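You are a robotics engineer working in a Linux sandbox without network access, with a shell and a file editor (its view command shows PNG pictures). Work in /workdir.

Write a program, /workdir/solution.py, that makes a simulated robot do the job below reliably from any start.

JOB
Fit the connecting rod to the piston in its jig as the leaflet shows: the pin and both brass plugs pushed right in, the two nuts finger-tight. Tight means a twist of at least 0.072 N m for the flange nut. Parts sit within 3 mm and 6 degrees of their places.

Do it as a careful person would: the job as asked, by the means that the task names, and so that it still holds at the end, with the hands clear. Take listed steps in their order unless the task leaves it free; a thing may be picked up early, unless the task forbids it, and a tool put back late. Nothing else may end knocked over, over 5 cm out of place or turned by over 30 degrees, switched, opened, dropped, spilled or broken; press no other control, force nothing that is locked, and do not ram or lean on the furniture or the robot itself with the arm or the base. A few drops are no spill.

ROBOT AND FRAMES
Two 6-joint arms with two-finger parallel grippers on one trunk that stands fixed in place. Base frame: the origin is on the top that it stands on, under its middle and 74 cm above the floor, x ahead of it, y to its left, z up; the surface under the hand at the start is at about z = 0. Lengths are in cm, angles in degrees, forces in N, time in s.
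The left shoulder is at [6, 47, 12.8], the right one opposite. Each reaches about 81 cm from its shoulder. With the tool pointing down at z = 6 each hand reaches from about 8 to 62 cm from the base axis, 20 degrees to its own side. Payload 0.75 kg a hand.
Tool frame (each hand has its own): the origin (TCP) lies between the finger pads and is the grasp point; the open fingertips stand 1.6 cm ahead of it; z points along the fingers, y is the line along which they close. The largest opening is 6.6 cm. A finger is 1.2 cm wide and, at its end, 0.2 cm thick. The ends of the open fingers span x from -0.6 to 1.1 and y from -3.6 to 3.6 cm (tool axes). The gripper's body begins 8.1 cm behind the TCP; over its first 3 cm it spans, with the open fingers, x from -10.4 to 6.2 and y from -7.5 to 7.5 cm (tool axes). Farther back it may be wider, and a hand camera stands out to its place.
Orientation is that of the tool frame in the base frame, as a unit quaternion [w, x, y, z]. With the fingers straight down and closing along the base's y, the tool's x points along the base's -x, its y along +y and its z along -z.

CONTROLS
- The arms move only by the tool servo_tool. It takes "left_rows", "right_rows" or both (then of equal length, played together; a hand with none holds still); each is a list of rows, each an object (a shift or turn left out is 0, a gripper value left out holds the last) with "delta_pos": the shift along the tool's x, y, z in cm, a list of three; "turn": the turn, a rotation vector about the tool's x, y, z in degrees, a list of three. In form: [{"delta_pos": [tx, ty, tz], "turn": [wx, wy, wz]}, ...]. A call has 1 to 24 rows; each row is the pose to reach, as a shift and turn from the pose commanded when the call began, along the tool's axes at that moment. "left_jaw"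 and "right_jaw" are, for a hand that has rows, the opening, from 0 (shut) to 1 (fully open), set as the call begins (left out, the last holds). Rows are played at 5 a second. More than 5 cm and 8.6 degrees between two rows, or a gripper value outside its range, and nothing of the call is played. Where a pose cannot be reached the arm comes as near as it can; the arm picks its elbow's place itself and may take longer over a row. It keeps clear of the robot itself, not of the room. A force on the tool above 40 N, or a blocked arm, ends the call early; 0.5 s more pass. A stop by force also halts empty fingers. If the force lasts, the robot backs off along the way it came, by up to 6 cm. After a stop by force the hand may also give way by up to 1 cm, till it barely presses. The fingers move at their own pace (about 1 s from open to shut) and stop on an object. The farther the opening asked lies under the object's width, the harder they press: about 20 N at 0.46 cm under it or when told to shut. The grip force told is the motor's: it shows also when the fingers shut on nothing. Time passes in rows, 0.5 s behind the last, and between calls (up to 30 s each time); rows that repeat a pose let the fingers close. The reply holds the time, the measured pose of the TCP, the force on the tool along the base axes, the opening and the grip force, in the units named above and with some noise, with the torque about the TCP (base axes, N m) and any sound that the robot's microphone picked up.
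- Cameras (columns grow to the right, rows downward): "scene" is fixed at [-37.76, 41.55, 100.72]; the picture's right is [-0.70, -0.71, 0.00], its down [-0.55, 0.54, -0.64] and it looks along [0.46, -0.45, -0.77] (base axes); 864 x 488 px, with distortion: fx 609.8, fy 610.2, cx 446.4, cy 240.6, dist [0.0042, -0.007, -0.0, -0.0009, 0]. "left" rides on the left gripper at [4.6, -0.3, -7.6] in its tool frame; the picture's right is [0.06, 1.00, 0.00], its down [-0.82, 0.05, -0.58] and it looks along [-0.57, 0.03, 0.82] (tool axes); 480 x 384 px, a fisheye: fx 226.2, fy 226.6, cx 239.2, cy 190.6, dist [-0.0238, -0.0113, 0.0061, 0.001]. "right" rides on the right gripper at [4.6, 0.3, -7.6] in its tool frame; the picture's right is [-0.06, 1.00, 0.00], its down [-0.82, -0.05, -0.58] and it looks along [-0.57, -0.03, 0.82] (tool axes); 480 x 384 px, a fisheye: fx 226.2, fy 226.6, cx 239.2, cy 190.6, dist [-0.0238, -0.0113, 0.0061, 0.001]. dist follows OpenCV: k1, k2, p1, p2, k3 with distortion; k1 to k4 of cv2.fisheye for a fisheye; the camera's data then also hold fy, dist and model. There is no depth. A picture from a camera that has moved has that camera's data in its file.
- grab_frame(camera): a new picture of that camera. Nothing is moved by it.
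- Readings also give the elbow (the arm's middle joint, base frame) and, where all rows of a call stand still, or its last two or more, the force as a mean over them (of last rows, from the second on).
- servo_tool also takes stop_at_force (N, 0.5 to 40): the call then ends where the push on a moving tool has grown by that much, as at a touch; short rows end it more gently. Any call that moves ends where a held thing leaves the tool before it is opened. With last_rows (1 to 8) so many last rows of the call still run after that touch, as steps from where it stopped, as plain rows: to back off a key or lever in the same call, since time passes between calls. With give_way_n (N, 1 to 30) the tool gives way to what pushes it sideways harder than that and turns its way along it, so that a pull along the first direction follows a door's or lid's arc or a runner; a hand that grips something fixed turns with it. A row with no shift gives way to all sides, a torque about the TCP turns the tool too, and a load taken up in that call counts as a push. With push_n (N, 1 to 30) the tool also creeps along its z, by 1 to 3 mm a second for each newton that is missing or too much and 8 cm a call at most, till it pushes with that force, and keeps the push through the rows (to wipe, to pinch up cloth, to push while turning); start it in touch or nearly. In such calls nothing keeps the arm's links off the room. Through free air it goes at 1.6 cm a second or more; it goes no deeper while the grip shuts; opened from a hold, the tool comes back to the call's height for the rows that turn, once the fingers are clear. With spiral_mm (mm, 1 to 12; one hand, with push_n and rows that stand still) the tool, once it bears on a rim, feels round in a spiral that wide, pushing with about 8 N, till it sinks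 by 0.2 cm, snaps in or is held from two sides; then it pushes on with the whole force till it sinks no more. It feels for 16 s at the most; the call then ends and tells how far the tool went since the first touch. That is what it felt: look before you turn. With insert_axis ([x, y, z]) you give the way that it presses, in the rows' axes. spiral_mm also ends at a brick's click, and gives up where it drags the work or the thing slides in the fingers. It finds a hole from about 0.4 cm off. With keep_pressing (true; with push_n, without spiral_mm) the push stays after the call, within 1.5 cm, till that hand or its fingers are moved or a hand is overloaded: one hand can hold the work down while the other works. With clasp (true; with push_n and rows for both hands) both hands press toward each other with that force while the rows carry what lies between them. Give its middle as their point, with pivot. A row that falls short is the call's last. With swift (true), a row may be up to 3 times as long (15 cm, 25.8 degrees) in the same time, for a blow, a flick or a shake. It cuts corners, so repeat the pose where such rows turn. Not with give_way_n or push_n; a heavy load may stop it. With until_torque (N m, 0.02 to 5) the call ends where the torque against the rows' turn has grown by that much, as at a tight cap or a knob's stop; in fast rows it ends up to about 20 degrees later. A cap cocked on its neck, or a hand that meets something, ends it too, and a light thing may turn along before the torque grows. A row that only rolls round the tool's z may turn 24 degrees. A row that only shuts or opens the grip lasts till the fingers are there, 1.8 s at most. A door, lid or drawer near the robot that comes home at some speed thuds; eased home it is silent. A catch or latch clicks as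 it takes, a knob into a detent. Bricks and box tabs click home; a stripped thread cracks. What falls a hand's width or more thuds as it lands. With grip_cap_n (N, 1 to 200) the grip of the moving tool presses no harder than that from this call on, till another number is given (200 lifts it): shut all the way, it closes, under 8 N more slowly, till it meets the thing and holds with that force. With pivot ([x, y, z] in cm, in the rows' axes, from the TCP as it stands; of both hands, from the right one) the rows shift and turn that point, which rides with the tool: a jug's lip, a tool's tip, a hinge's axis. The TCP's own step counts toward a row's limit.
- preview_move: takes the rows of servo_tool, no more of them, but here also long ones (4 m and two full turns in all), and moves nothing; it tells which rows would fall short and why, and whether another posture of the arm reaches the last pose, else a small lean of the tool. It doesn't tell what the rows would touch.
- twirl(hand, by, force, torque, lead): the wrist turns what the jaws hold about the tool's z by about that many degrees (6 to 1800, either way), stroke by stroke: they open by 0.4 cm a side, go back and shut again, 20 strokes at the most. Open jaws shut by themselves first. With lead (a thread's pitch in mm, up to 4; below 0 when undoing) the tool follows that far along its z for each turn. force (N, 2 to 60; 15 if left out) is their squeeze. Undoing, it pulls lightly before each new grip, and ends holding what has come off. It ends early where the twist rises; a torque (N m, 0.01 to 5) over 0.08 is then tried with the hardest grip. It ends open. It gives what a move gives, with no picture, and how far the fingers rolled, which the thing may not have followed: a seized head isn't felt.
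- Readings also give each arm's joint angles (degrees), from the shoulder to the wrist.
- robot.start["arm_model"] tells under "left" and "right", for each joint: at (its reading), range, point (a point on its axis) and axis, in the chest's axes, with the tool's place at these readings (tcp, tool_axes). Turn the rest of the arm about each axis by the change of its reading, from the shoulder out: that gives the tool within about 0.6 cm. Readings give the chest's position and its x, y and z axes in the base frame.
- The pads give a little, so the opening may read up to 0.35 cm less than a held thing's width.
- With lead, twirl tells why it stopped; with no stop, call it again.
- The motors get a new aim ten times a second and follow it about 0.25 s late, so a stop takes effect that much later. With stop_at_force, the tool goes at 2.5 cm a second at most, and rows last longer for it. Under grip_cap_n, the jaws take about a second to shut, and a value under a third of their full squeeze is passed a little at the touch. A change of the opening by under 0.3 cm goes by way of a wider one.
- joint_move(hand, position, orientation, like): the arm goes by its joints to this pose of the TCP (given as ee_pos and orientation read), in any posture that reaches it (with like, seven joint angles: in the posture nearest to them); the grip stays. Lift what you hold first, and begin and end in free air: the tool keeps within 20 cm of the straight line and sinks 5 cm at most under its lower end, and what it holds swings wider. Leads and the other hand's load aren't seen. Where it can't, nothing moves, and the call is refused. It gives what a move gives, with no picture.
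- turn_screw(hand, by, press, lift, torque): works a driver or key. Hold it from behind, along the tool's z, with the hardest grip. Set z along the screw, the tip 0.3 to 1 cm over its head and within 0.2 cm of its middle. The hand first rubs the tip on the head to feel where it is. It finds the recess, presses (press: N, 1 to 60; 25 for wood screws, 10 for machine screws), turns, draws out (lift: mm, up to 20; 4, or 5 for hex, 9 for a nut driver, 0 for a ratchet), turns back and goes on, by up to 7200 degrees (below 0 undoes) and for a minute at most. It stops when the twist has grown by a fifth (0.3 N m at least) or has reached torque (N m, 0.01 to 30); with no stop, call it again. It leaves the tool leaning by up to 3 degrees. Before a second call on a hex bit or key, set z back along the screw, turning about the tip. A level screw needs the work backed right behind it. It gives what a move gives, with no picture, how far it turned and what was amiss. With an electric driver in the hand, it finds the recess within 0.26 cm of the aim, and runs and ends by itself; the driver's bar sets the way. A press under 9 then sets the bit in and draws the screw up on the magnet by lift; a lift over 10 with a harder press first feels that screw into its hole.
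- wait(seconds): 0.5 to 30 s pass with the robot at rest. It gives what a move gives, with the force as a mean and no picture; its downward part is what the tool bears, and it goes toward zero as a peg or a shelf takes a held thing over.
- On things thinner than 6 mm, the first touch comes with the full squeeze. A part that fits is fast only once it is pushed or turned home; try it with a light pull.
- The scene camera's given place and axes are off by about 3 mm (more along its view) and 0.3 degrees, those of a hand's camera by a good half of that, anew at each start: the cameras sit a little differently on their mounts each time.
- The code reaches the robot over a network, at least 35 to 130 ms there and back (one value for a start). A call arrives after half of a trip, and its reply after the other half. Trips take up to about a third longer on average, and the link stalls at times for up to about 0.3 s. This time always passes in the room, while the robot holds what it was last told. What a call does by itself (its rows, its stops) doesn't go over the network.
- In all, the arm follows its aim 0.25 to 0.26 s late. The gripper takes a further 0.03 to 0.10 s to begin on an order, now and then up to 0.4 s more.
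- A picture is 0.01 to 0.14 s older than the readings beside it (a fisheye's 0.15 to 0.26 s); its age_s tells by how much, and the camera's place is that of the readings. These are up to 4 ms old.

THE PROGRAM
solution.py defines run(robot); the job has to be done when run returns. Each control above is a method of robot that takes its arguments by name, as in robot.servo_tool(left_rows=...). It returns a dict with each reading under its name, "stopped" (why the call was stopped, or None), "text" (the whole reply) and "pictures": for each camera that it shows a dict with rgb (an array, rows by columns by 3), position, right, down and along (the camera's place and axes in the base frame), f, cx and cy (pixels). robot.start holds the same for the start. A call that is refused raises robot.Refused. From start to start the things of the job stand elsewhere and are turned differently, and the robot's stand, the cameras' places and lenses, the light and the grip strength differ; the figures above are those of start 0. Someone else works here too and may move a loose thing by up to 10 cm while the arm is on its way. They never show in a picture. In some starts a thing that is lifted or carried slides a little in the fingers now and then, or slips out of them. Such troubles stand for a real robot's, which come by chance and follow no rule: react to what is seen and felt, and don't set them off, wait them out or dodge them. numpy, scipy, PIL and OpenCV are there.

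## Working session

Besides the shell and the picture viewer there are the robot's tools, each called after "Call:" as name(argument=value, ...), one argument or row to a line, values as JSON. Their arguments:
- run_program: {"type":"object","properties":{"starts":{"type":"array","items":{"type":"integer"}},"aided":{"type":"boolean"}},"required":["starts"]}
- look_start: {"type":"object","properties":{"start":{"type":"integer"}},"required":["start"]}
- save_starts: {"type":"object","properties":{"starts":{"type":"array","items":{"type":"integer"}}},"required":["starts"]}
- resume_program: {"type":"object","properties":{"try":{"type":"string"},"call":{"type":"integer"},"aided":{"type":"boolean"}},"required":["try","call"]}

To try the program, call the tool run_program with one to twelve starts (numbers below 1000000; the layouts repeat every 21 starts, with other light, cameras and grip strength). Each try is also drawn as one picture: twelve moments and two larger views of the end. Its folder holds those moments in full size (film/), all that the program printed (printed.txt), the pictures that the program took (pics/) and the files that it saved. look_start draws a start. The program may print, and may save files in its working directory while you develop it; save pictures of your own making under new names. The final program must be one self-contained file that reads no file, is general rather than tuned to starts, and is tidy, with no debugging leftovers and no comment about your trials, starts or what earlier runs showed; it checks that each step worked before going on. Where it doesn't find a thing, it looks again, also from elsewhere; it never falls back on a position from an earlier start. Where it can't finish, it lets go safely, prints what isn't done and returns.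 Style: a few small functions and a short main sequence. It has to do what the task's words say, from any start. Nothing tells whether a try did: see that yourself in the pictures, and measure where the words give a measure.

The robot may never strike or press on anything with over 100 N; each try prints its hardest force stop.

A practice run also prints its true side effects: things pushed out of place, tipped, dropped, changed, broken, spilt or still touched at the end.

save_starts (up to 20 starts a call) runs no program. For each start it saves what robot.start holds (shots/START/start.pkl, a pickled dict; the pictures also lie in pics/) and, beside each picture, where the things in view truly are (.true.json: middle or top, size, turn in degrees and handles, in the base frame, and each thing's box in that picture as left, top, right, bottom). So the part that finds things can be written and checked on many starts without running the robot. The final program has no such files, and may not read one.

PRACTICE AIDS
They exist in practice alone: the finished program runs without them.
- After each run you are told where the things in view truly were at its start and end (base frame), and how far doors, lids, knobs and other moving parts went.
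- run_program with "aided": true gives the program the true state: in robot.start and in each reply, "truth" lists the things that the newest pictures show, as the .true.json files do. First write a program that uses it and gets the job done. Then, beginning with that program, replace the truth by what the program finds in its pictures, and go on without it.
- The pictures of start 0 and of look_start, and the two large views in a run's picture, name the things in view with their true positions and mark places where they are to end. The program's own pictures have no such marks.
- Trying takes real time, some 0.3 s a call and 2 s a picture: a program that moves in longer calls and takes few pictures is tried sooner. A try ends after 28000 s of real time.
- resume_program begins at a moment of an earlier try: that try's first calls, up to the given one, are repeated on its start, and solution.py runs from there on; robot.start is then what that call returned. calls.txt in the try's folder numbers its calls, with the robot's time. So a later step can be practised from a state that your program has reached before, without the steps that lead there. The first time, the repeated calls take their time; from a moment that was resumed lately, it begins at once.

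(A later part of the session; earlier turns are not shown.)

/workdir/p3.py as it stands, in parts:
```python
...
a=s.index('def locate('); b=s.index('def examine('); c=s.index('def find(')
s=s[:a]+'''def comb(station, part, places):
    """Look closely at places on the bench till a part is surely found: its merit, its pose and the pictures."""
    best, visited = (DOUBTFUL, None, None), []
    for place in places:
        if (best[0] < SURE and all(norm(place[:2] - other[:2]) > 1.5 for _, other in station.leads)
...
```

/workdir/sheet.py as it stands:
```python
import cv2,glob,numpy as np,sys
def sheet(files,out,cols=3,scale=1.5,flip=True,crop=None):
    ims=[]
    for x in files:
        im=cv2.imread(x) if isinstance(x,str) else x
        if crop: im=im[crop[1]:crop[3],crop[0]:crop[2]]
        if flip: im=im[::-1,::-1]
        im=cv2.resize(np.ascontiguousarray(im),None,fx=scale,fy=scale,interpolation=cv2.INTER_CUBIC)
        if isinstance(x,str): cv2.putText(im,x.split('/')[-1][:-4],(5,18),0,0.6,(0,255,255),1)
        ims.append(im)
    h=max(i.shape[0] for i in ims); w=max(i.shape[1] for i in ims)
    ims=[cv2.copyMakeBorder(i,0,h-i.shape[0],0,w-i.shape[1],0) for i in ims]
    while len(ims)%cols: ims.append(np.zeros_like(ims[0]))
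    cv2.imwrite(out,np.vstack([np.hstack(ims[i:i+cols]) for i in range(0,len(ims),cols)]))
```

```bash
cd /workdir; sed -n 1300,1660p solution.py
```

```text
    def onward(self, n, rank, k):
        return self.choose(self.room, self.places[n] @ self.part.lays[rank][k], rank)[0]


# ---------------------------------------------------------------- taking and placing

class Load:
    """A part in a hand."""

    def __init__(self, arm, part, grip, pose):
        self.arm, self.part, self.grip, self.pose = arm, part, grip, pose
        self.origin, self.sure = arm.tool @ pose, False

    @property
    def points(self):
        return apply(self.pose, self.part.shape.points[::4])

    def measure(self):
        """See how the part really sits between the fingers, where it may have slid. Gives the picture."""
        picture = self.arm.look()
        if self.arm.gap < EMPTY:
            raise Trouble(f"the {self.part.name} has slipped out")
        tool, shape = picture.tool, self.part.shape
        poses = [tool @ at(*TIP) @ Ry(angle) @ at(*-TIP) @ self.pose for angle in range(-18, 19, 2)]
        downward, anywhere = lattice(0, 0, 0, 0, -1.2, 0.5, 0.05), lattice(-1.1, 1.1, 0, 0, -0.5, 1, 0.08) @ tool[:3, :3].T
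        guesses = [(1.15, tool @ self.pose)] + [(trust, T) for trust, slides in ((1, downward), (0.72, anywhere))
                                                for T in search([picture], shape, poses, slides)[:2]]
        fits = [(trust, *fit([picture], shape, T, [0.1, 0.02, 0.1, 0.3, 2, 0.5], (4, 3, 2, 2, 2), axes=tool))
                for trust, T in guesses]
        trust, T, score, _ = max(fits, key=lambda option: option[0] * option[2])
        self.sure = score > 0.28
        if self.sure:
            self.pose = inv(tool) @ T
        return picture


def take(station, part, T, arm, grip, tool):
    """Take a part that was seen at T, with a last look from just above it."""
    station.leads.append((part, T[:3, 3]))
    station.go(arm, tool @ at(z=-LIFT), grip.width + PLAY, hold=2)
    merit, seen = match([arm.look()], part, [T], lattice(-1.2, 1.2, -1.2, 1.2, 0, 0, 0.05),
                        [0.3, 0.3, 0.05, 1, 1, 4], 1, station.others(part))
    if merit < FAINT:
        raise Trouble(f"the {part.name} is no longer there")
    aim, outward = seen @ inv(T) @ tool, arm.outward(T)
    way = unit(tool[:3, 2] - 1.5 * (1 - norm(outward)) * UP)
    arm.shunned.append(tool)
    arm.settle(at(*(-2.2 * way)) @ aim, TIP, way, 0.1, 4)
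    arm.advance(aim, TIP, way, 7)
    if norm(apply(aim, TIP) - apply(arm.tool, TIP)) < 0.45:
        arm.grip(0)
    miss = six(at(*-TIP) @ inv(arm.tool) @ aim @ at(*TIP))
    if not grip.narrowest < arm.gap < grip.width + 0.35:
        let_go(station, arm, grip.width + PLAY)
        raise Trouble(f"the {part.name} was not gripped well")
    arm.shunned.pop()
    station.load = Load(arm, part, grip, at(*TIP) @ pose(miss * [1, 0, 1, 0, 1, 0]) @ at(*-TIP) @ inv(grip.pose))
    station.set_known(**{part.name: []})
    station.forget(part, T)
    arm.move(at(*((LIFT + 1) * UP + 3 * outward)) @ arm.aim, 1.5, 2)
    station.load.measure()


def let_go(station, arm, gap):
    arm.grip(gap)
    station.load = None
    arm.move(arm.aim @ at(z=-LIFT), 1.5, 2)


def put_down(station):
    """Let the load go, if it has not slipped out, and mark where it was."""
    load = station.load
    station.leads.append((load.part, apply(load.arm.tool, load.points).mean(0)))
    station.set_known(**{load.part.name: moved(load.arm.tool @ load.pose, load.part.shape.solids)})
    let_go(station, load.arm, load.grip.width + PLAY)


def jig_offset(station, picture, bore):
    """The small correction of poses by which the jig lies where a picture shows it; for the bore, the piston's turn too."""
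    load, jig = station.load, station.jig
    others = station.known[ROD.name] + (moved(picture.tool @ load.pose, load.part.shape.solids) if load else [])
    starts = [jig, *search([picture], JIG, [jig], lattice(*[-0.6, 0.6] * 3, 0.18), others)]
    T, score, _ = max([fit([picture], JIG, T, [1, 1, 1, 0.15, 0.15, 0.15], (6, 4, 3, 2, 2), others) for T in starts], key=itemgetter(1))
    if bore:
        turned = search([picture], PISTON, [T @ Rz(yaw) for yaw in range(-4, 5)], np.zeros((1, 3)), others)[0]
        turned, sure, _ = fit([picture], PISTON, turned, [0.005] * 3 + [0.02, 0.02, 2], (2, 2), others)
        T = turned if sure > 0.3 else T
    return T @ inv(jig) if score > 0.35 else at()


def insert(station, seats):
    """Bring the load to the best of some seats, trying a little to each side where it meets a rim.

    Gives that seat, and the pose that the part has reached.
    """
    load, arm = station.load, station.load.arm
    cost, seat = best_seat(station, arm, inv(load.pose), seats)
    way = seat.way @ seat.pose[:3, :3]
    nose = way * (load.part.shape.points @ way).max()
    for attempt, offset in enumerate(FEELERS):
        if best_seat(station, arm, inv(load.pose), [seat])[0] > min(cost + 8, 60):
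            raise Trouble(f"the {load.part.name} is not held so that it can be fitted")
        if attempt == 0:
            station.go(arm, seat.short(seat.free + 1.5) @ inv(load.pose))
        arm.move(seat.short(seat.free + 0.5) @ inv(load.pose), 1, 2)
        picture, bore = load.measure(), seat.way[2] == 0
        if not (load.sure or seat.on_bench):
            raise Trouble(f"the {load.part.name} is not seen well in the fingers")
        sideways = picture.tool[:3, 1]
        shift = at(*(offset[0] * np.cross(seat.way, sideways) + offset[1] * sideways + bore * SAG * UP))
        shift = shift if seat.on_bench else shift @ jig_offset(station, picture, bore)
        point, goal = apply(load.pose, nose), shift @ seat.short(seat.release)
        arm.settle(shift @ seat.short(seat.free) @ inv(load.pose), point, seat.way, 0.06 if seat.slack < 2 else 0.3, 6)
        start = arm.aim
        missing = arm.advance(goal @ inv(load.pose), point, seat.way)
        if missing < seat.slack + attempt / 80:
            return seat, at(*(-missing * seat.way)) @ goal
        arm.move(at(*-seat.way) @ start, 1)
    raise Trouble(f"the {load.part.name} does not go in")


def lay_aside(station):
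    """Lay what a hand holds on the bench, or else put it back where it was taken."""
    load = station.load
    if load.arm.gap > EMPTY:
        seats = [bench_seat(place @ lay @ turn) for place in free_places(station, load.part)[::2]
                 for lays in load.part.lays for lay in lays for turn in load.part.turns
                 if (lay @ turn @ inv(load.pose))[2, 2] < STEEPEST]
        insert(station, seats or [Seat(load.origin, -UP, LIFT, 0.1, 0.4, on_bench=True)])
    put_down(station)


# ---------------------------------------------------------------- the steps

SHROUD = apply(Ry(90), tube(0.84, 2.5, -2.85, 2.85))
PUSHERS = [at(z=-0.3) @ Ry(180 - lean) @ at(0.17, 0, -1.6) for lean in (40, 31)]
# How far from the middle the fingertips end, their stroke, and the least merit of a part that is seen in the bore.
PUSHES = {PIN: (2.45, 3.5, 0.06), PLUG: (2.92, 1.5, 0.14)}
# How far a part in its seat may seem shifted, and rolled. The mandrel and the cap set the shell straight.
SEATED = {ROD: (0.4, 8), SHELL: (0.6, 30), MANDREL: (0.4, 180), CAP: (0.4, 8)}
FINGER_TIGHT = 0.18     # N m: well over the 0.072 asked for, since the reading of a twist is rough


def carry(station, part, T, pictures, seats):
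    """Bring a part from T to one of its seats, or else to a better place on the bench. Gives that seat and its pose."""
    room = station.room_about(pictures, part, T)
    planner = Planner(station, part, seats)
    _, arm, grip, tool, goals = min([planner.choose(room, T, len(part.lays)), *planner.fetch(room, T)], key=RANK)
    if not arm:
        raise Trouble(f"the {part.name} is out of reach")
    take(station, part, T, arm, grip, tool)
    return insert(station, goals)


def install(station, part, seats, finish):
    """Find a part, bring it to one of its seats and finish it there, over again until that has worked. Gives the seat."""
    for _ in range(24):
        try:
            if station.load:
                lay_aside(station)
            seat, (T, pictures) = seats[0], find(station, part, seats[0])
            if not sits(part, seat, T):
                seat, T = carry(station, part, T, pictures, seats)
                if seat.on_bench:
                    put_down(station)
                    continue
                station.leads.append((part, seat.short(seat.free)[:3, 3]))
                finish(station, part, seat, T)
            station.forget(part, seat.short(seat.free))
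            station.unfitted.remove(part)
            return seat
        except Trouble as trouble:
            print(f"Trying again because {trouble}.")
    raise Lost(f"the {part.name} could not be fitted")


def sits(part, seat, T):
    """Whether a part that is seen at T has dropped into its seat."""
    (shift, roll), miss = SEATED.get(part, (0, 0)), six(inv(seat.pose) @ T)
    return norm(miss[:3]) < shift and abs(miss[3]) < roll and norm(miss[4:]) < 8


def drop_in(station, part, seat, _):
    """Let a part go and see that it sits in its place."""
    let_go(station, station.load.arm, station.load.grip.width + PLAY)
    merit, T, _ = examine(station, part, seat.pose)
    if merit < FAINT or not sits(part, seat, T):
        raise Trouble(f"the {part.name} does not sit right")


def bore_seats(jig, centre, sides, *distances):
    poses = [(jig @ Rz(side) @ at(centre, 0, BORE) @ Rx(roll), roll) for side in sides for roll in (0, 20, -20, 40, -40)]
    return [Seat(T, jig[:3, 0] * round(T[:3, 0] @ jig[:3, 0]), *distances, cost=abs(roll) / 8) for T, roll in poses]


def side_of(station, seat):
    return 180 * (seat.way @ station.jig[:3, 0] < 0)


def push_home(station, part, side):
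    """Push a part that stands out of the bore right in with the shut fingertips. Tells whether it is there."""
    (depth, stroke, faint), tail = PUSHES[part], part.shape.points[:, 0].min()
    seats, missing = bore_seats(station.jig, -depth, [side], stroke, 0), np.inf
    for attempt, rise in enumerate((0, 0.1, 0.25, -0.1, 0.4, 0, 0.25, 0)):
        _, seat, arm, hold = min([(*best_seat(station, arm, hold, seats), arm, hold)
                                  for arm, hold in product(station.arms, PUSHERS)], key=RANK)
        with suppress(Trouble):
            picture = station.look(arm, seat.pose @ hold @ at(z=-LIFT))
            goal = jig_offset(station, picture, True) @ seat.pose
            merit, T = match([picture], part, [goal @ at(-tail)], np.outer(np.arange(-stroke, 0.7, 0.05), seat.way),
                             [0.2, 0.02, 0.02, 0.1, 0.1, 0.1], 1, [apply(goal @ at(depth), SHROUD)], goal)
            end = depth - apply(inv(goal) @ T, (tail, 0, 0))[0]
            if missing < 0.3 + attempt / 20 and (merit < FAINT or end < 3 + attempt / 10):
                return merit > faint
            goal = at(z=rise) @ goal
            arm.grip(0)
            arm.settle(goal @ at(-stroke) @ hold, TIP, seat.way, 0.1, 4)
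            start = arm.aim
            missing = arm.advance(goal @ hold, TIP, seat.way, 9 + attempt)
            arm.move(start, 1)
    raise Lost(f"the {part.name} sticks in the bore")


def push_in(station, part, seat, _):
    """Let a part go in the bore and push it home."""
    let_go(station, station.load.arm, 2.6)
    if not push_home(station, part, side_of(station, seat)):
        raise Trouble(f"the {part.name} has not stayed in the bore")


def fit_plug(station, side):
    install(station, PLUG, bore_seats(station.jig, -1.8, [side], 2.8, 0.2, 0.3), push_in)


def secure_plug(station, side):
    """Push a plug home once more, or fit it anew if it has fallen out: the other plug and the rod may work it loose."""
    station.unfitted.append(PLUG)
    if push_home(station, PLUG, side):
        station.unfitted.remove(PLUG)
    else:
        fit_plug(station, side)


def top_seats(T, *distances, turns=HALVES, roll=None):
    return [Seat(T @ turn, -UP, *distances, roll=roll) for turn in turns]


def big_end(station):
    """Where the big end of the rod stands now: the jig's pockets leave it some play along the pin."""
    place = station.jig @ at(z=SPLIT)
    with suppress(Trouble):
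        merit, T, _ = examine(station, ROD, place)
        if merit > FAINT:
            miss = inv(place) @ T
            place = place @ at(np.clip(miss[0, 3], -0.3, 0.3)) @ Rz(heading(miss[:, 0]))
    station.set_known(**{ROD.name: moved(place, ROD.shape.solids)})
    return place


def hover(arm, target):
    """Bring the fingertips to a height and about over a point."""
    for _ in range(5):
        miss = target - apply(arm.tool, (0, 0, 1.6))
        if abs(miss[2]) < 0.12 and norm(miss[:2]) < 0.25:
            break
        arm.move(at(*(miss * [0.5, 0.5, 0.8])) @ arm.aim, 0.5)


def run_down(arm, foot, height):
    """Turn the held nut stroke by stroke, from a height over its foot, till it stops."""
    while True:
        start = arm.joints[5]
        stopped = arm.roll(125 - start, until_torque=0.07)
        height -= PITCH * (arm.joints[5] - start) / 360
        if arm.gap < 0.9:
            raise Trouble("the nut has slipped out")
        arm.grip(2.4)
        if height < (0.3 if stopped else -0.3) or abs(arm.joints[5] - start) < 10:
            return
        arm.roll(-60 * ((arm.joints[5] + 135) // 60))
        hover(arm, foot + UP * (max(height, 0) + 0.45))
        arm.grip(0)


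def tighten(arm, foot):
    """Take the nut in the middle of the pads and turn it about its axis. Tells whether it has held against that."""
    arm.move(at(z=2) @ arm.aim, 1)
    tool = at(*(foot + 0.42 * UP)) @ Rz(heading(arm.tool[:, 0]) + 180 + 60 * (arm.joints[5] > 60)) @ DOWN @ at(*-TIP)
    arm.move(at(z=2) @ tool)
    arm.settle(at(z=1) @ tool, TIP, -UP, 0.1, 3)
    arm.advance(tool, TIP, -UP)
    arm.grip(0)
    gap = arm.gap
    stroke = [arm.aim @ at(*TIP) @ Rz(angle) @ at(*-TIP) for angle in np.linspace(1.5, 33, 22)]
    stopped = arm.follow(stroke, until_torque=FINGER_TIGHT)
    return 0.9 < gap < 1.6 and (stopped or arm.gap > gap + 0.08)


def screw_on(station, part, seat, reached):
    """Run a nut down its stud, tighten it and see that it is down."""
    arm, station.load = station.load.arm, None
    foot, height = np.r_[apply(arm.tool, (0.115, 0, 1.6))[:2], reached[2, 3] - THREAD], THREAD
    start = arm.aim
    for attempt in range(4):
        tight = False
        with suppress(Trouble):
            if attempt:
                station.go(arm, at(z=3) @ start, 2.4)
                hover(arm, foot + UP * (height + 0.45))
                arm.grip(0)
            run_down(arm, foot, height)
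            tight = tighten(arm, foot)
        let_go(station, arm, 2.6)
        merit, T, _ = examine(station, part, at(*seat.pose[:3, 3]) @ Rz(heading(arm.tool[:, 0]) + 180))
        miss = T[:3, 3] - seat.pose[:3, 3]
        if merit < DOUBTFUL or norm(miss[:2]) > 0.4:
            raise Trouble("the nut has not stayed on its stud")
        if tight and miss[2] < 0.2:
            return
        height = max(miss[2], 0)
    raise Lost("the nut does not come tight")


def take_stock(station):
    """Look over the bench till the jig and the rod's holder are found."""
    for _ in range(3):
        with suppress(Trouble):
            station.survey()
            station.calibrate()
            return station.find_holder()
    raise Lost("the jig is not to be found")


def assemble(station):
    take_stock(station)
    install(station, ROD, top_seats(station.jig @ at(z=SPLIT), 4.3, 0.05), drop_in)
    side = side_of(station, install(station, PIN, bore_seats(station.jig, 0, (0, 180), 5.7, 2.35, 0.8), push_in))
    fit_plug(station, side)
    fit_plug(station, side + 180)
    secure_plug(station, side)
    for part, *distances in ((SHELL, 2.2, 0.5), (MANDREL, 2.6, 0.05), (CAP, 4, 0.8)):
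        install(station, part, top_seats(big_end(station), *distances), drop_in)
    for y in (STUD_Y, -STUD_Y):
        stud = big_end(station) @ at(0, y, CAP_HEIGHT)
        install(station, NUT, top_seats(stud, 1.7, 0.5, 0.43, turns=[Rz(a) for a in AROUND], roll=-115), screw_on)
    secure_plug(station, side + 180)
    secure_plug(station, side)


def run(robot):
    station = Station(robot)
    try:
        assemble(station)
    except (Trouble, Lost) as trouble:
        print(f"Stopped because {trouble}. Not done:", ", ".join(part.name for part in station.unfitted))
    for _ in range(3):
        with suppress(Trouble):
            if station.load:
                lay_aside(station)
            if station.busy:
                station.park(station.busy)
```

```bash
cd /workdir; cat > tmp/sheet217.py <<'E'
import cv2, numpy as np, glob, sys
fs=sorted(glob.glob('runs/047_start217/pics/*.png'), key=lambda f:int(f.split('/')[-1].split('_')[0]))
fs=[f for f in fs if 525<=int(f.split('/')[-1].split('_')[0])<=815]
ims=[]
for f in fs:
    im=cv2.resize(cv2.imread(f),(320,256)); cv2.putText(im,f.split('/')[-1][:-4],(5,20),0,.6,(0,255,255),2); ims.append(im)
while len(ims)%6: ims.append(np.zeros_like(ims[0]))
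cv2.imwrite('tmp/a.png',np.vstack([np.hstack(ims[i:i+6]) for i in range(0,len(ims),6)]))
E
python tmp/sheet217.py; sed -n 520,660p runs/047_start217/calls.txt | cut -c1-170
```

```text
520 1134.9 s grab_frame
521 1138.0 s servo_tool
522 1140.4 s servo_tool
523 1142.7 s servo_tool
524 1143.9 s servo_tool
525 1145.1 s servo_tool
526 1146.3 s servo_tool
527 1147.5 s servo_tool
528 1148.5 s servo_tool
529 1149.4 s servo_tool
530 1150.4 s servo_tool
531 1152.0 s servo_tool
532 1153.4 s servo_tool
533 1153.5 s grab_frame
534 1156.9 s servo_tool
535 1159.3 s servo_tool
536 1160.5 s servo_tool
537 1161.6 s servo_tool
538 1162.8 s servo_tool
539 1164.0 s servo_tool
540 1165.0 s servo_tool
541 1165.9 s servo_tool
542 1166.9 s servo_tool
543 1167.9 s servo_tool
544 1169.7 s servo_tool
545 1171.1 s servo_tool
546 1171.2 s grab_frame
547 1174.2 s servo_tool
548 1176.6 s servo_tool
549 1179.0 s servo_tool
550 1181.4 s servo_tool
551 1182.6 s servo_tool
552 1183.8 s servo_tool
553 1185.0 s servo_tool
554 1186.2 s servo_tool
555 1187.3 s servo_tool
556 1188.3 s servo_tool
557 1189.9 s servo_tool
558 1191.3 s servo_tool
559 1191.3 s grab_frame
560 1194.5 s servo_tool
561 1197.0 s servo_tool
562 1198.1 s servo_tool
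563 1199.3 s servo_tool
564 1200.5 s servo_tool
565 1201.7 s servo_tool
566 1202.8 s servo_tool
567 1203.8 s servo_tool
568 1205.4 s servo_tool
569 1206.8 s servo_tool
570 1206.8 s grab_frame
571 1210.1 s servo_tool
572 1212.5 s servo_tool
573 1213.7 s servo_tool
574 1214.8 s servo_tool
575 1216.0 s servo_tool
576 1217.2 s servo_tool
577 1218.4 s servo_tool
578 1219.5 s servo_tool
579 1221.0 s servo_tool
580 1222.4 s servo_tool
581 1222.5 s grab_frame
582 1225.6 s servo_tool
583 1228.0 s servo_tool
584 1230.5 s servo_tool
585 1232.8 s servo_tool
586 1235.2 s servo_tool
587 1237.6 s servo_tool
588 1238.8 s servo_tool
589 1240.0 s servo_tool
590 1241.2 s servo_tool
591 1242.3 s servo_tool
592 1243.3 s servo_tool
593 1244.3 s servo_tool
594 1245.3 s servo_tool
595 1246.3 s servo_tool
596 1248.1 s servo_tool
597 1249.5 s servo_tool
598 1249.5 s grab_frame
599 1252.8 s servo_tool
600 1255.2 s servo_tool
601 1256.4 s servo_tool
602 1257.5 s servo_tool
603 1258.7 s servo_tool
604 1259.9 s servo_tool
605 1260.9 s servo_tool
606 1261.9 s servo_tool
607 1263.5 s servo_tool
608 1269.3 s servo_tool
609 1270.7 s servo_tool
610 1270.8 s grab_frame
611 1274.0 s servo_tool
612 1276.4 s servo_tool
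613 1277.6 s servo_tool
614 1278.7 s servo_tool
615 1279.9 s servo_tool
616 1280.9 s servo_tool
617 1281.9 s servo_tool
618 1282.8 s servo_tool
619 1284.2 s servo_tool
620 1285.8 s servo_tool
621 1292.1 s servo_tool
622 1292.2 s grab_frame
623 1295.4 s servo_tool
624 1295.4 s grab_frame
625 1299.0 s servo_tool
626 1299.1 s grab_frame
627 1304.2 s servo_tool
628 1304.3 s grab_frame
629 1306.8 s servo_tool
630 1309.2 s servo_tool
631 1311.5 s servo_tool
632 1312.7 s servo_tool
633 1313.9 s servo_tool
634 1315.1 s servo_tool
635 1316.3 s servo_tool
636 1317.3 s servo_tool
637 1318.2 s servo_tool
638 1319.6 s servo_tool
639 1321.4 s servo_tool
640 1321.5 s grab_frame
641 1328.8 s servo_tool
642 1333.0 s servo_tool
643 1334.4 s servo_tool
644 1334.4 s grab_frame
645 1337.4 s servo_tool
646 1339.8 s servo_tool
647 1341.0 s servo_tool
648 1342.2 s servo_tool
649 1343.3 s servo_tool
650 1344.5 s servo_tool
651 1345.7 s servo_tool
652 1346.8 s servo_tool
653 1347.7 s servo_tool
654 1349.5 s servo_tool
655 1350.9 s servo_tool
656 1351.0 s grab_frame
657 1354.1 s servo_tool
658 1356.5 s servo_tool
659 1358.8 s servo_tool
660 1361.2 s servo_tool
```

View /workdir/tmp/a.png

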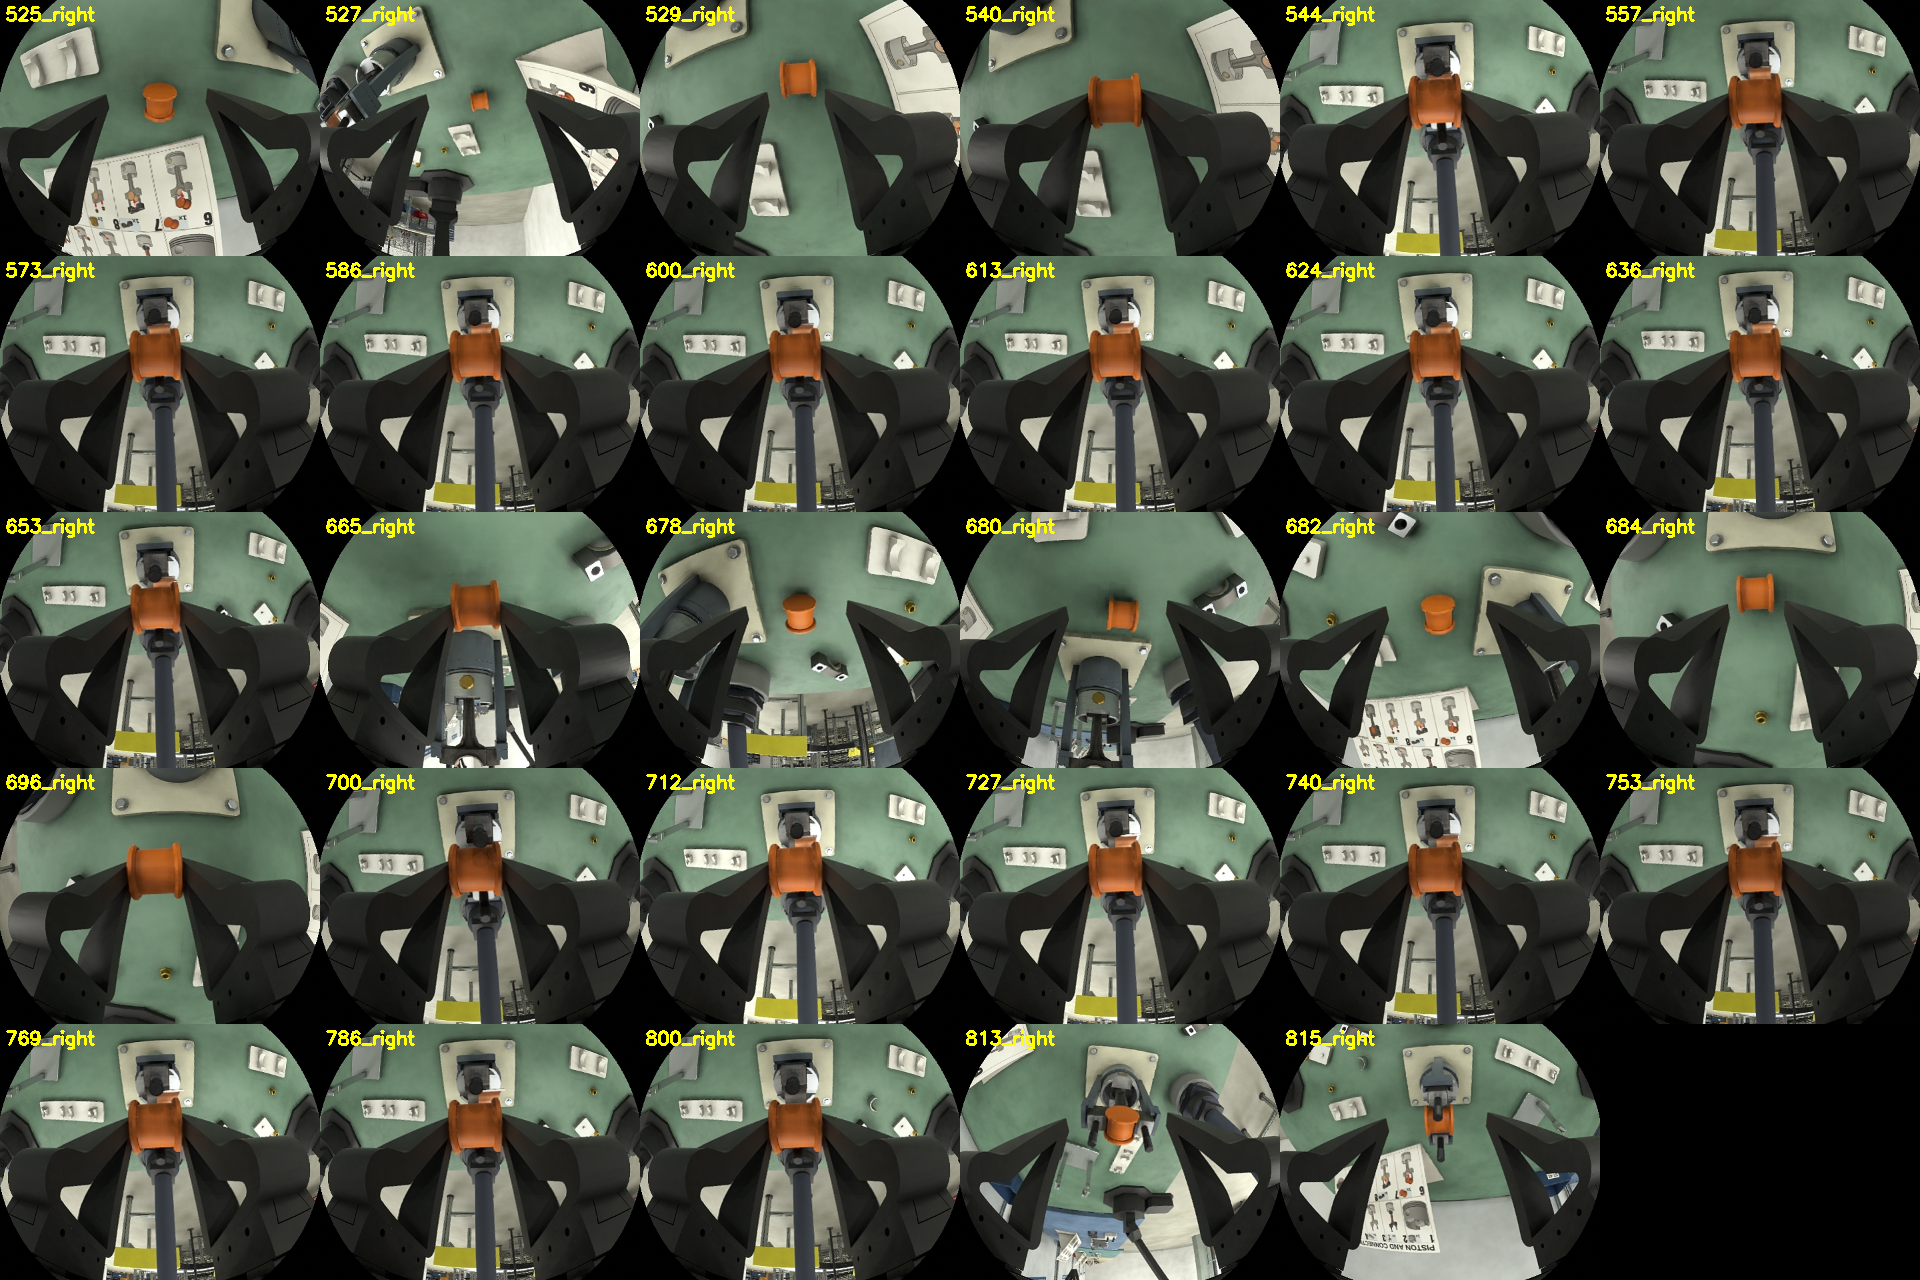

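```bash
cd /workdir; nproc; for s in 210 211 212 213 214 215 216 217 218 219; do d=runs/047_start$s; echo $s $(stat -c %y $d/solution.py | cut -c12-19) $(ls -tr $d/pics | head -1 | xargs -I{} stat -c %y $d/pics/{} | cut -c12-19) $(ls -t $d/pics | head -1 | xargs -I{} stat -c %y $d/pics/{} | cut -c12-19) $(stat -c %y $d/film.png | cut -c12-19) $(wc -l < $d/calls.txt); done; for d in runs/045_start209 runs/046_start209; do echo $d $(ls -tr $d/pics | head -1 | xargs -I{} stat -c %y $d/pics/{} | cut -c12-19) $(stat -c %y $d/film.png | cut -c12-19) $(wc -l < $d/calls.txt); done; cat offline.py | head -60; grep -n "FEELERS\|^SHELL\|^MANDREL" solution.py; sed -n 856,976p solution.py
```

```text
2
210 10:45:21 00:00:00 00:00:00 00:00:00 778
211 10:44:08 00:00:00 00:00:00 00:00:00 1254
212 10:44:45 00:00:00 00:00:00 00:00:00 838
213 10:44:09 00:00:00 00:00:00 00:00:00 699
214 10:44:45 00:00:00 00:00:00 00:00:00 905
215 10:45:23 00:00:00 00:00:00 00:00:00 761
216 10:44:44 00:00:00 00:00:00 00:00:00 1009
217 10:44:08 00:00:00 00:00:00 00:00:00 1055
218 10:44:44 00:00:00 00:00:00 00:00:00 842
219 10:44:09 00:00:00 00:00:00 00:00:00 802
runs/045_start209 00:00:00 00:00:00 992
runs/046_start209 00:00:00 00:00:00 1017
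from asm import *
import pickle,time
from sheet import sheet
np.set_printoptions(precision=2,suppress=True,linewidth=170)
class Fake:
    def __init__(s,r): s.start=r
def load(path):
    out,truth=pickle.load(open(path,'rb')); arms={n:Arm(Fake(out[0][1]),n) for n in('left','right')}; pics=[]
    for n,r,p,tag in out:
        if n=='scene': continue
        arms[n].reply=r; pic=Picture(p,arms[n]); pic.tag=tag; pics.append(pic)
    return arms,pics,truth
def draw(p,uvs,scale=3,box=None,flip=True):
    im=cv2.resize(p.rgb[:,:,::-1],None,fx=scale,fy=scale,interpolation=cv2.INTER_CUBIC)
    for uv,col in zip(uvs,[(0,0,255),(255,255,0),(0,255,255),(255,0,255)]*5):
        for u,v in uv: cv2.circle(im,(int(((u+.5)*scale-.5)*8),int(((v+.5)*scale-.5)*8)),6,col,-1,cv2.LINE_AA,3)
    if box is not None: b=np.maximum((np.array(box)*scale).astype(int),0); im=im[b[1]:b[3],b[0]:b[2]]
    return np.ascontiguousarray(im[::-1,::-1]) if flip else im
def closeup(p,uvs,size=400,pad=8):
    uv=np.vstack(uvs)
    if not len(uv): return draw(p,[],size/480)
    c=(uv.max(0)+uv.min(0))/2; h=(uv.max(0)-uv.min(0)).max()/2+pad
    return draw(p,uvs,size/2/h,[c[0]-h,c[1]-h,c[0]+h,c[1]+h])
TRUTH=pickle.load(open('/workdir/truth.pkl','rb'))
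import json,glob
def run_pictures(run):
    """Pictures rebuilt from a run folder"""
    class R: pass
    arms={}; pics=[]
    for n in('left','right'):
        a=Arm.__new__(Arm); a.name=n; a.side=1 if n=='left' else -1; a.shoulder=at(6,47*a.side,12.79); a.mount=MOUNTS[n]; a.error=np.zeros(12); arms[n]=a
    for f in sorted(glob.glob(f'/workdir/runs/{run}/pics/*.json')):
        n=f.split('_')[-1][:-5]
        if n not in arms: continue
        d=json.load(open(f)); d['rgb']=cv2.imread(f[:-5]+'.png')[:,:,::-1].copy(); C=np.eye(4); C[:3]=np.array([d['right'],d['down'],d['along'],d['position']]).T
        T=C@inv(MOUNTS[n]); x,y,z,w=Rotation.from_matrix(T[:3,:3]).as_quat(); a=arms[n]
        a.reply={n+'_orientation':[w,x,y,z],n+'_ee_pos':T[:3,3],n+'_gripper_width':6.58}; p=Picture(d,a); p.file=f; pics.append(p)
    return list(arms.values()),pics
def station(s):
    st,out,truth=pickle.load(open(glob.glob(f'/workdir/runs/02[56]_start{21+s}/out.pkl')[0],'rb')); st.fitted=0; [a.__dict__.setdefault("trail",[]) for a in st.arms]; st.set_known(); return st,out,truth
def put_arm(a,T):
    a.sent=a.shoulder@forward(a.joints_for(T)); x,y,z,w=Rotation.from_matrix(a.sent[:3,:3]).as_quat(); a.reply=dict(a.reply); a.reply[a.name+'_orientation']=[w,x,y,z]; a.reply[a.name+'_ee_pos']=a.sent[:3,3]
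def checkpoint(run,k):
    n,st,done=pickle.load(open(f'/workdir/runs/{run}/cp{k}.pkl','rb')); st.set_known(); return st
def pictures_of(run,calls,st,gap=6.58):
    """Pictures of some calls, with the calibrated arms of a station"""
    grabs=[int(l.split()[0]) for l in open(f'/workdir/runs/{run}/calls.txt') if 'grab_frame' in l]
    files=sorted([f for f in glob.glob(f'/workdir/runs/{run}/pics/*.json') if not f.split('/')[-1].startswith('000_')],key=lambda f:int(f.split('/')[-1].split('_')[0]))
    assert len(files)==len(grabs),(len(files),len(grabs)); pics=[]
    for c in calls:
        f=files[grabs.index(c)]; n=f.split('_')[-1][:-5]
        d=json.load(open(f)); d['rgb']=cv2.imread(f[:-5]+'.png')[:,:,::-1].copy(); C=np.eye(4); C[:3]=np.array([d['right'],d['down'],d['along'],d['position']]).T
        T=C@inv(MOUNTS[n]); x,y,z,w=Rotation.from_matrix(T[:3,:3]).as_quat(); a=st.arms[n=='right']
        a.reply={n+'_orientation':[w,x,y,z],n+'_ee_pos':T[:3,3],n+'_gripper_width':gap}; p=Picture(d,a); p.file=f; pics.append(p)
    return pics
896:SHELL = Part("rod shell", Shape(moved(Ry(90), [arc(1.4, 1.55, -0.95, 0.95, -90, 90)]), 0.15), COPPER, (2.6, 1.9),
902:SHELL_BACK = Shape([SHELL.shape.faces[norm(SHELL.shape.faces.mean(1)[:, 1:], axis=1) > 1.52]])
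903:MANDREL = Part("mandrel", spindle((1.7, -1.4), (1.7, -1.15), (1.4, -1.15), (1.4, 1.15), (1.7, 1.15), (1.7, 1.4)),
1201:FEELERS = ((0, 0), (0.1, 0), (-0.1, 0), (0, 0.1), (0, -0.1), (0, 0), (0.2, 0), (-0.2, 0), (0, 0))
1399:    for attempt, offset in enumerate(FEELERS):
HALVES, ROLLS, AROUND = [Rz(0), Rz(180)], [Rx(a) for a in range(0, 360, 20)], range(0, 360, 30)


class Grip:
    """A way to hold a part: the fingertips reach beyond a point and close along the part's y, turned by across."""

    def __init__(self, point, across, lean, width, reach=0.0, cost=0.0, roll=0, give=0.35):
        self.pose = at(*point) @ Rx(roll) @ Rz(across) @ Ry(180 - lean) @ at(-0.315, 0, reach - 1.6)
        self.width, self.narrowest, self.cost = width, width - give, cost


@dataclass(eq=False)
class Part:
    name: str
    shape: Shape
    colour: tuple
    size: tuple     # of the patch that it makes from above
    lays: list      # its poses on the bench: those it can be used from, then those that need one turn more each
    turns: list     # the turns that leave it as it is
    grips: list     # for fitting it
    spare: list     # for laying it elsewhere


ROD = Part("connecting rod", Shape(rod_solids()), DARK, (12, 2),
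           [[at(z=0.95) @ Ry(90) @ at(z=4)], [at(z=2.86) @ Rx(74.3) @ at(z=4)]], HALVES,
           [Grip((0, 0, -2.3), 90, 0, 1.9), Grip((0, 0, -3.1), 90, 0, 1.9, cost=1),
            *[Grip((0, 0, -5.3), 0, lean, 1.33, 0.6, cost=8) for lean in (50, -40)],
            *[Grip((0, 0, -2.4), 90, lean, 1.9, cost=8) for lean in (24, -24)]],
           [Grip((0, 0, -4.3), 0, lean, 1.4, 0.6) for lean in (65, 90, 115)]
           + [Grip((0, 0, -2.4), 90, lean, 1.9, 0.3) for lean in (50, -50, 75, -75)])
PIN = Part("pin", spindle((0.44, -2), (0.71, -2), (0.815, -1.89), (0.815, 1.89), (0.71, 2), (0.44, 2), (0.44, -2), ends=False),
           STEEL, (4, 1.6), [[at(z=0.8)]], [half @ roll for half in HALVES for roll in ROLLS],
           [Grip((-1, 0, -0.32), 0, 40, 1.55), Grip((-1.05, 0, -0.38), 0, 31, 1.55, cost=1)],
           [Grip((0, 0, 0), 0, lean, 1.55, 0.4) for lean in (0, 25)])
PLUG = Part("plug", spindle((0.64, -1), (0.8, -0.83), (0.8, -0.22), (0.42, -0.22), (0.42, 1)),
            BRASS, (1.6, 1.4), [[at(z=0.68) @ Ry(20), at(z=0.8)], [at(z=1) @ Ry(-90)]], ROLLS,
            [Grip((-0.99, 0, -0.53), 0, 40, 1.5), Grip((-1.04, 0, -0.47), 0, 31, 1.5, cost=1)],
            [Grip((-0.57, 0, 0), 0, lean + 20, 1.5, 0.35) for lean in AROUND]
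            + [Grip((-0.5, 0, 0), 0, lean, 1.5, 0.05, cost=3) for lean in range(-150, -29, 10)]
            + [Grip((0.5, 0, 0), 0, lean, 0.8, 0.1, cost=5) for lean in (0, -10, -20, -160, -170, 180)])
SHELL = Part("rod shell", Shape(moved(Ry(90), [arc(1.4, 1.55, -0.95, 0.95, -90, 90)]), 0.15), COPPER, (2.6, 1.9),
             [[at(z=1.55), at(z=1.55) @ Rx(60) @ at(y=-0.4)], [at(z=0.95) @ Ry(90) @ at(z=0.8)], [Rx(180)]], HALVES,
             [Grip((0, side * 0.85, -1.25), 90, lean, 1.85, cost=abs(lean) / 8) for side in (1, -1) for lean in (0, 15, -15)],
             [Grip((0, 0, -1.4), 90, lean, 1.85, 0.4) for lean in AROUND]
             + [Grip((0, 0, 0), 0, lean, 3, 0.85, 4, roll) for lean in range(-40, 51, 10) for roll in (0, 15, -15)]
             + [Grip((0, 0, -0.6), 0, lean, 3, cost=4) for lean in (140, -130, 160, -160)])
SHELL_BACK = Shape([SHELL.shape.faces[norm(SHELL.shape.faces.mean(1)[:, 1:], axis=1) > 1.52]])
MANDREL = Part("mandrel", spindle((1.7, -1.4), (1.7, -1.15), (1.4, -1.15), (1.4, 1.15), (1.7, 1.15), (1.7, 1.4)),
               ORANGE, (3.1, 2.8), [[at(z=1.7)], [at(z=1.4) @ Ry(90)]], PIN.turns,
               [Grip((0, 0, -0.6), 90, 0, 2.75)], [Grip((0, 0, 0), 0, lean, 3.35, 0.7, give=0.75) for lean in (50, -40)])
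CAP = Part("rod cap", Shape(cap_solids(), 0.2), DARK, (6.6, 1.9),
           [[at()], [at(0, 1.1, 3.5) @ Rx(90)], [at(-1.1, 0, 0.92) @ Ry(90), at(z=2.25) @ Rx(180)]], HALVES,
           [Grip((0, 0, 1), 90, lean, 1.85, cost=abs(lean) / 8) for lean in (0, 20, -20)],
           [Grip((0, y * np.sign(lean), 1.1), 90, lean, 1.85, 0.4) for y in (0.3, 2) for lean in (40, -40, 50)]
           + [Grip((0, 2.1 * np.sign(lean), 1.1), 90, lean, 1.85, 0.4) for lean in (-130, 140)]
           + [Grip((0, -2.6, 1.12), 0, lean, 2.25, 0.4, roll=90) for lean in (40, -40, 50, -50, 70, -70)])
NUT = Part("nut", Shape([lathe([(0.84, 0), (0.84, 0.13)]), lathe([(0.75, 0.13), (0.75, 1)], 6),
                         lathe([(0.43, -0.01), (0.43, 1.01)], 12)], 0.15), BRASS, (1.6, 1.4),
           [[at(), at(z=0.25) @ Ry(15)], [at(z=0.72) @ Ry(95) @ at(z=-0.5) @ Rz(30)], [at(z=1) @ Rx(180)]],
           [Rz(a) for a in range(0, 360, 60)], [Grip((-0.2, 0, 0.3), 0, 0, 1.3)],
           [Grip((0, 0, 0.25 + abs(lean) / 150), across, lean, width, cost=abs(lean) / 20 + across / 30)
            for across, width in ((0, 1.3), (90, 1.4)) for lean in (20, -20, 35, -35, 50, -50)]
           + [Grip((0, 0, 0.1), across, lean, 1.6, 0.3, cost=3) for across in (0, 90) for lean in range(45, 316, 15)])


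def stripes(pictures, part, T):
    """How far the shading of a part at T runs along it, as that of a polished cylinder does (0 to 1)."""
    sums = np.zeros(2)
    for picture in pictures:
        ends = picture.pixels(apply(T, [(-1.5, 0, 0), (1.5, 0, 0)]))
        inside = cv2.erode(picture.silhouette(part.shape, T), np.ones((7, 7))) > 0
        (c, s), (gx, gy) = unit(ends[1] - ends[0]), (g[inside] for g in picture.gradients())
        sums += norm(gx * s - gy * c, axis=1).sum(), (norm(gx * c + gy * s, axis=1) + 0.5).sum()
    return min(sums[0] / (4 * sums[1] + 1), 1)


def colour_share(pictures, part, T):
    """How well the part's silhouette at T is filled with its colour, and set off by it from its surroundings.

    The shell's back is a mirror: its colour tells nothing, unless it faces up and looks like the pin.
    """
    shares, upside_down = [], part is SHELL and T[2, 2] < -0.5
    for picture in pictures:
        inside, alike = picture.silhouette(part.shape, T), likeness(picture.tones(), STEEL if upside_down else part.colour)
        if part is SHELL and not upside_down:
            alike[picture.silhouette(SHELL_BACK, T) > 0] = np.nan
        rim = cv2.dilate(inside, np.ones((9, 9))) - cv2.dilate(inside, np.ones((3, 3)))
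        within, beside = (alike[(mask > 0) & np.isfinite(alike)] for mask in (inside, rim))
        shares.append(within.sum() / (len(within) + 2 * beside.sum() + 1))
    return np.mean(shares) * (1.4 * stripes(pictures, part, T) if upside_down else 1)


def match(pictures, part, poses, shifts, spread, count=1, others=(), axes=at()):
    """The best fit of a part from some poses and shifts: its merit and its pose."""
    fits = [fit(pictures, part.shape, T, spread, (4, 3, 2, 2), others, axes)
            for T in search(pictures, part.shape, poses, shifts, others)[:count]]
    return max([(score * np.sqrt(colour_share(pictures, part, T)), T) for T, score, _ in fits], key=RANK)


def tilts(part, T, *angles):
    """A part's pose, and that pose tilted in eight directions."""
    middle = at(*apply(T, part.shape.points.mean(0)))
    return [T] + [middle @ Rz(way) @ Ry(angle) @ Rz(-way) @ inv(middle) @ T for angle, way in product(angles, range(0, 360, 45))]


def recognise(pictures, part, place):
    """How a part would have to lie near a place to look as it does in the pictures: the merit and the pose."""
    shifts, level = lattice(-1.1, 1.1, -1.1, 1.1, -0.1, 1.5, 0.1), [0.3, 0.3, 0.3, 0.5, 0.5, 10]
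    yaws = np.arange(0, 360, min(20, 60 / part.size[0]))
    flat = max([match(pictures, part, [at(*place[:2]) @ Rz(yaw) @ lay for yaw in yaws], shifts, level, 2)
                for lay in sum(part.lays, [])], key=RANK)
    merit, T = match(pictures, part, tilts(part, flat[1], 20, 40), lattice(*[-0.4, 0.4] * 3, 0.1), [0.3] * 3 + [10] * 3, 3)
    return max(flat, (0.9 * merit, T), key=RANK)


# ---------------------------------------------------------------- the work station

FEET = (((0, 0), 6, 4), ((6, 47), 12, 1.5), ((6, -47), 12, 1.5), ((-7, 47), 9, 8), ((-7, -47), 9, 8))
JIG_VIEWS = ((90, 45, 34), (125, 55, 30), (60, 60, 29), (90, 68, 27), (105, 50, 29), (75, 50, 29))
```

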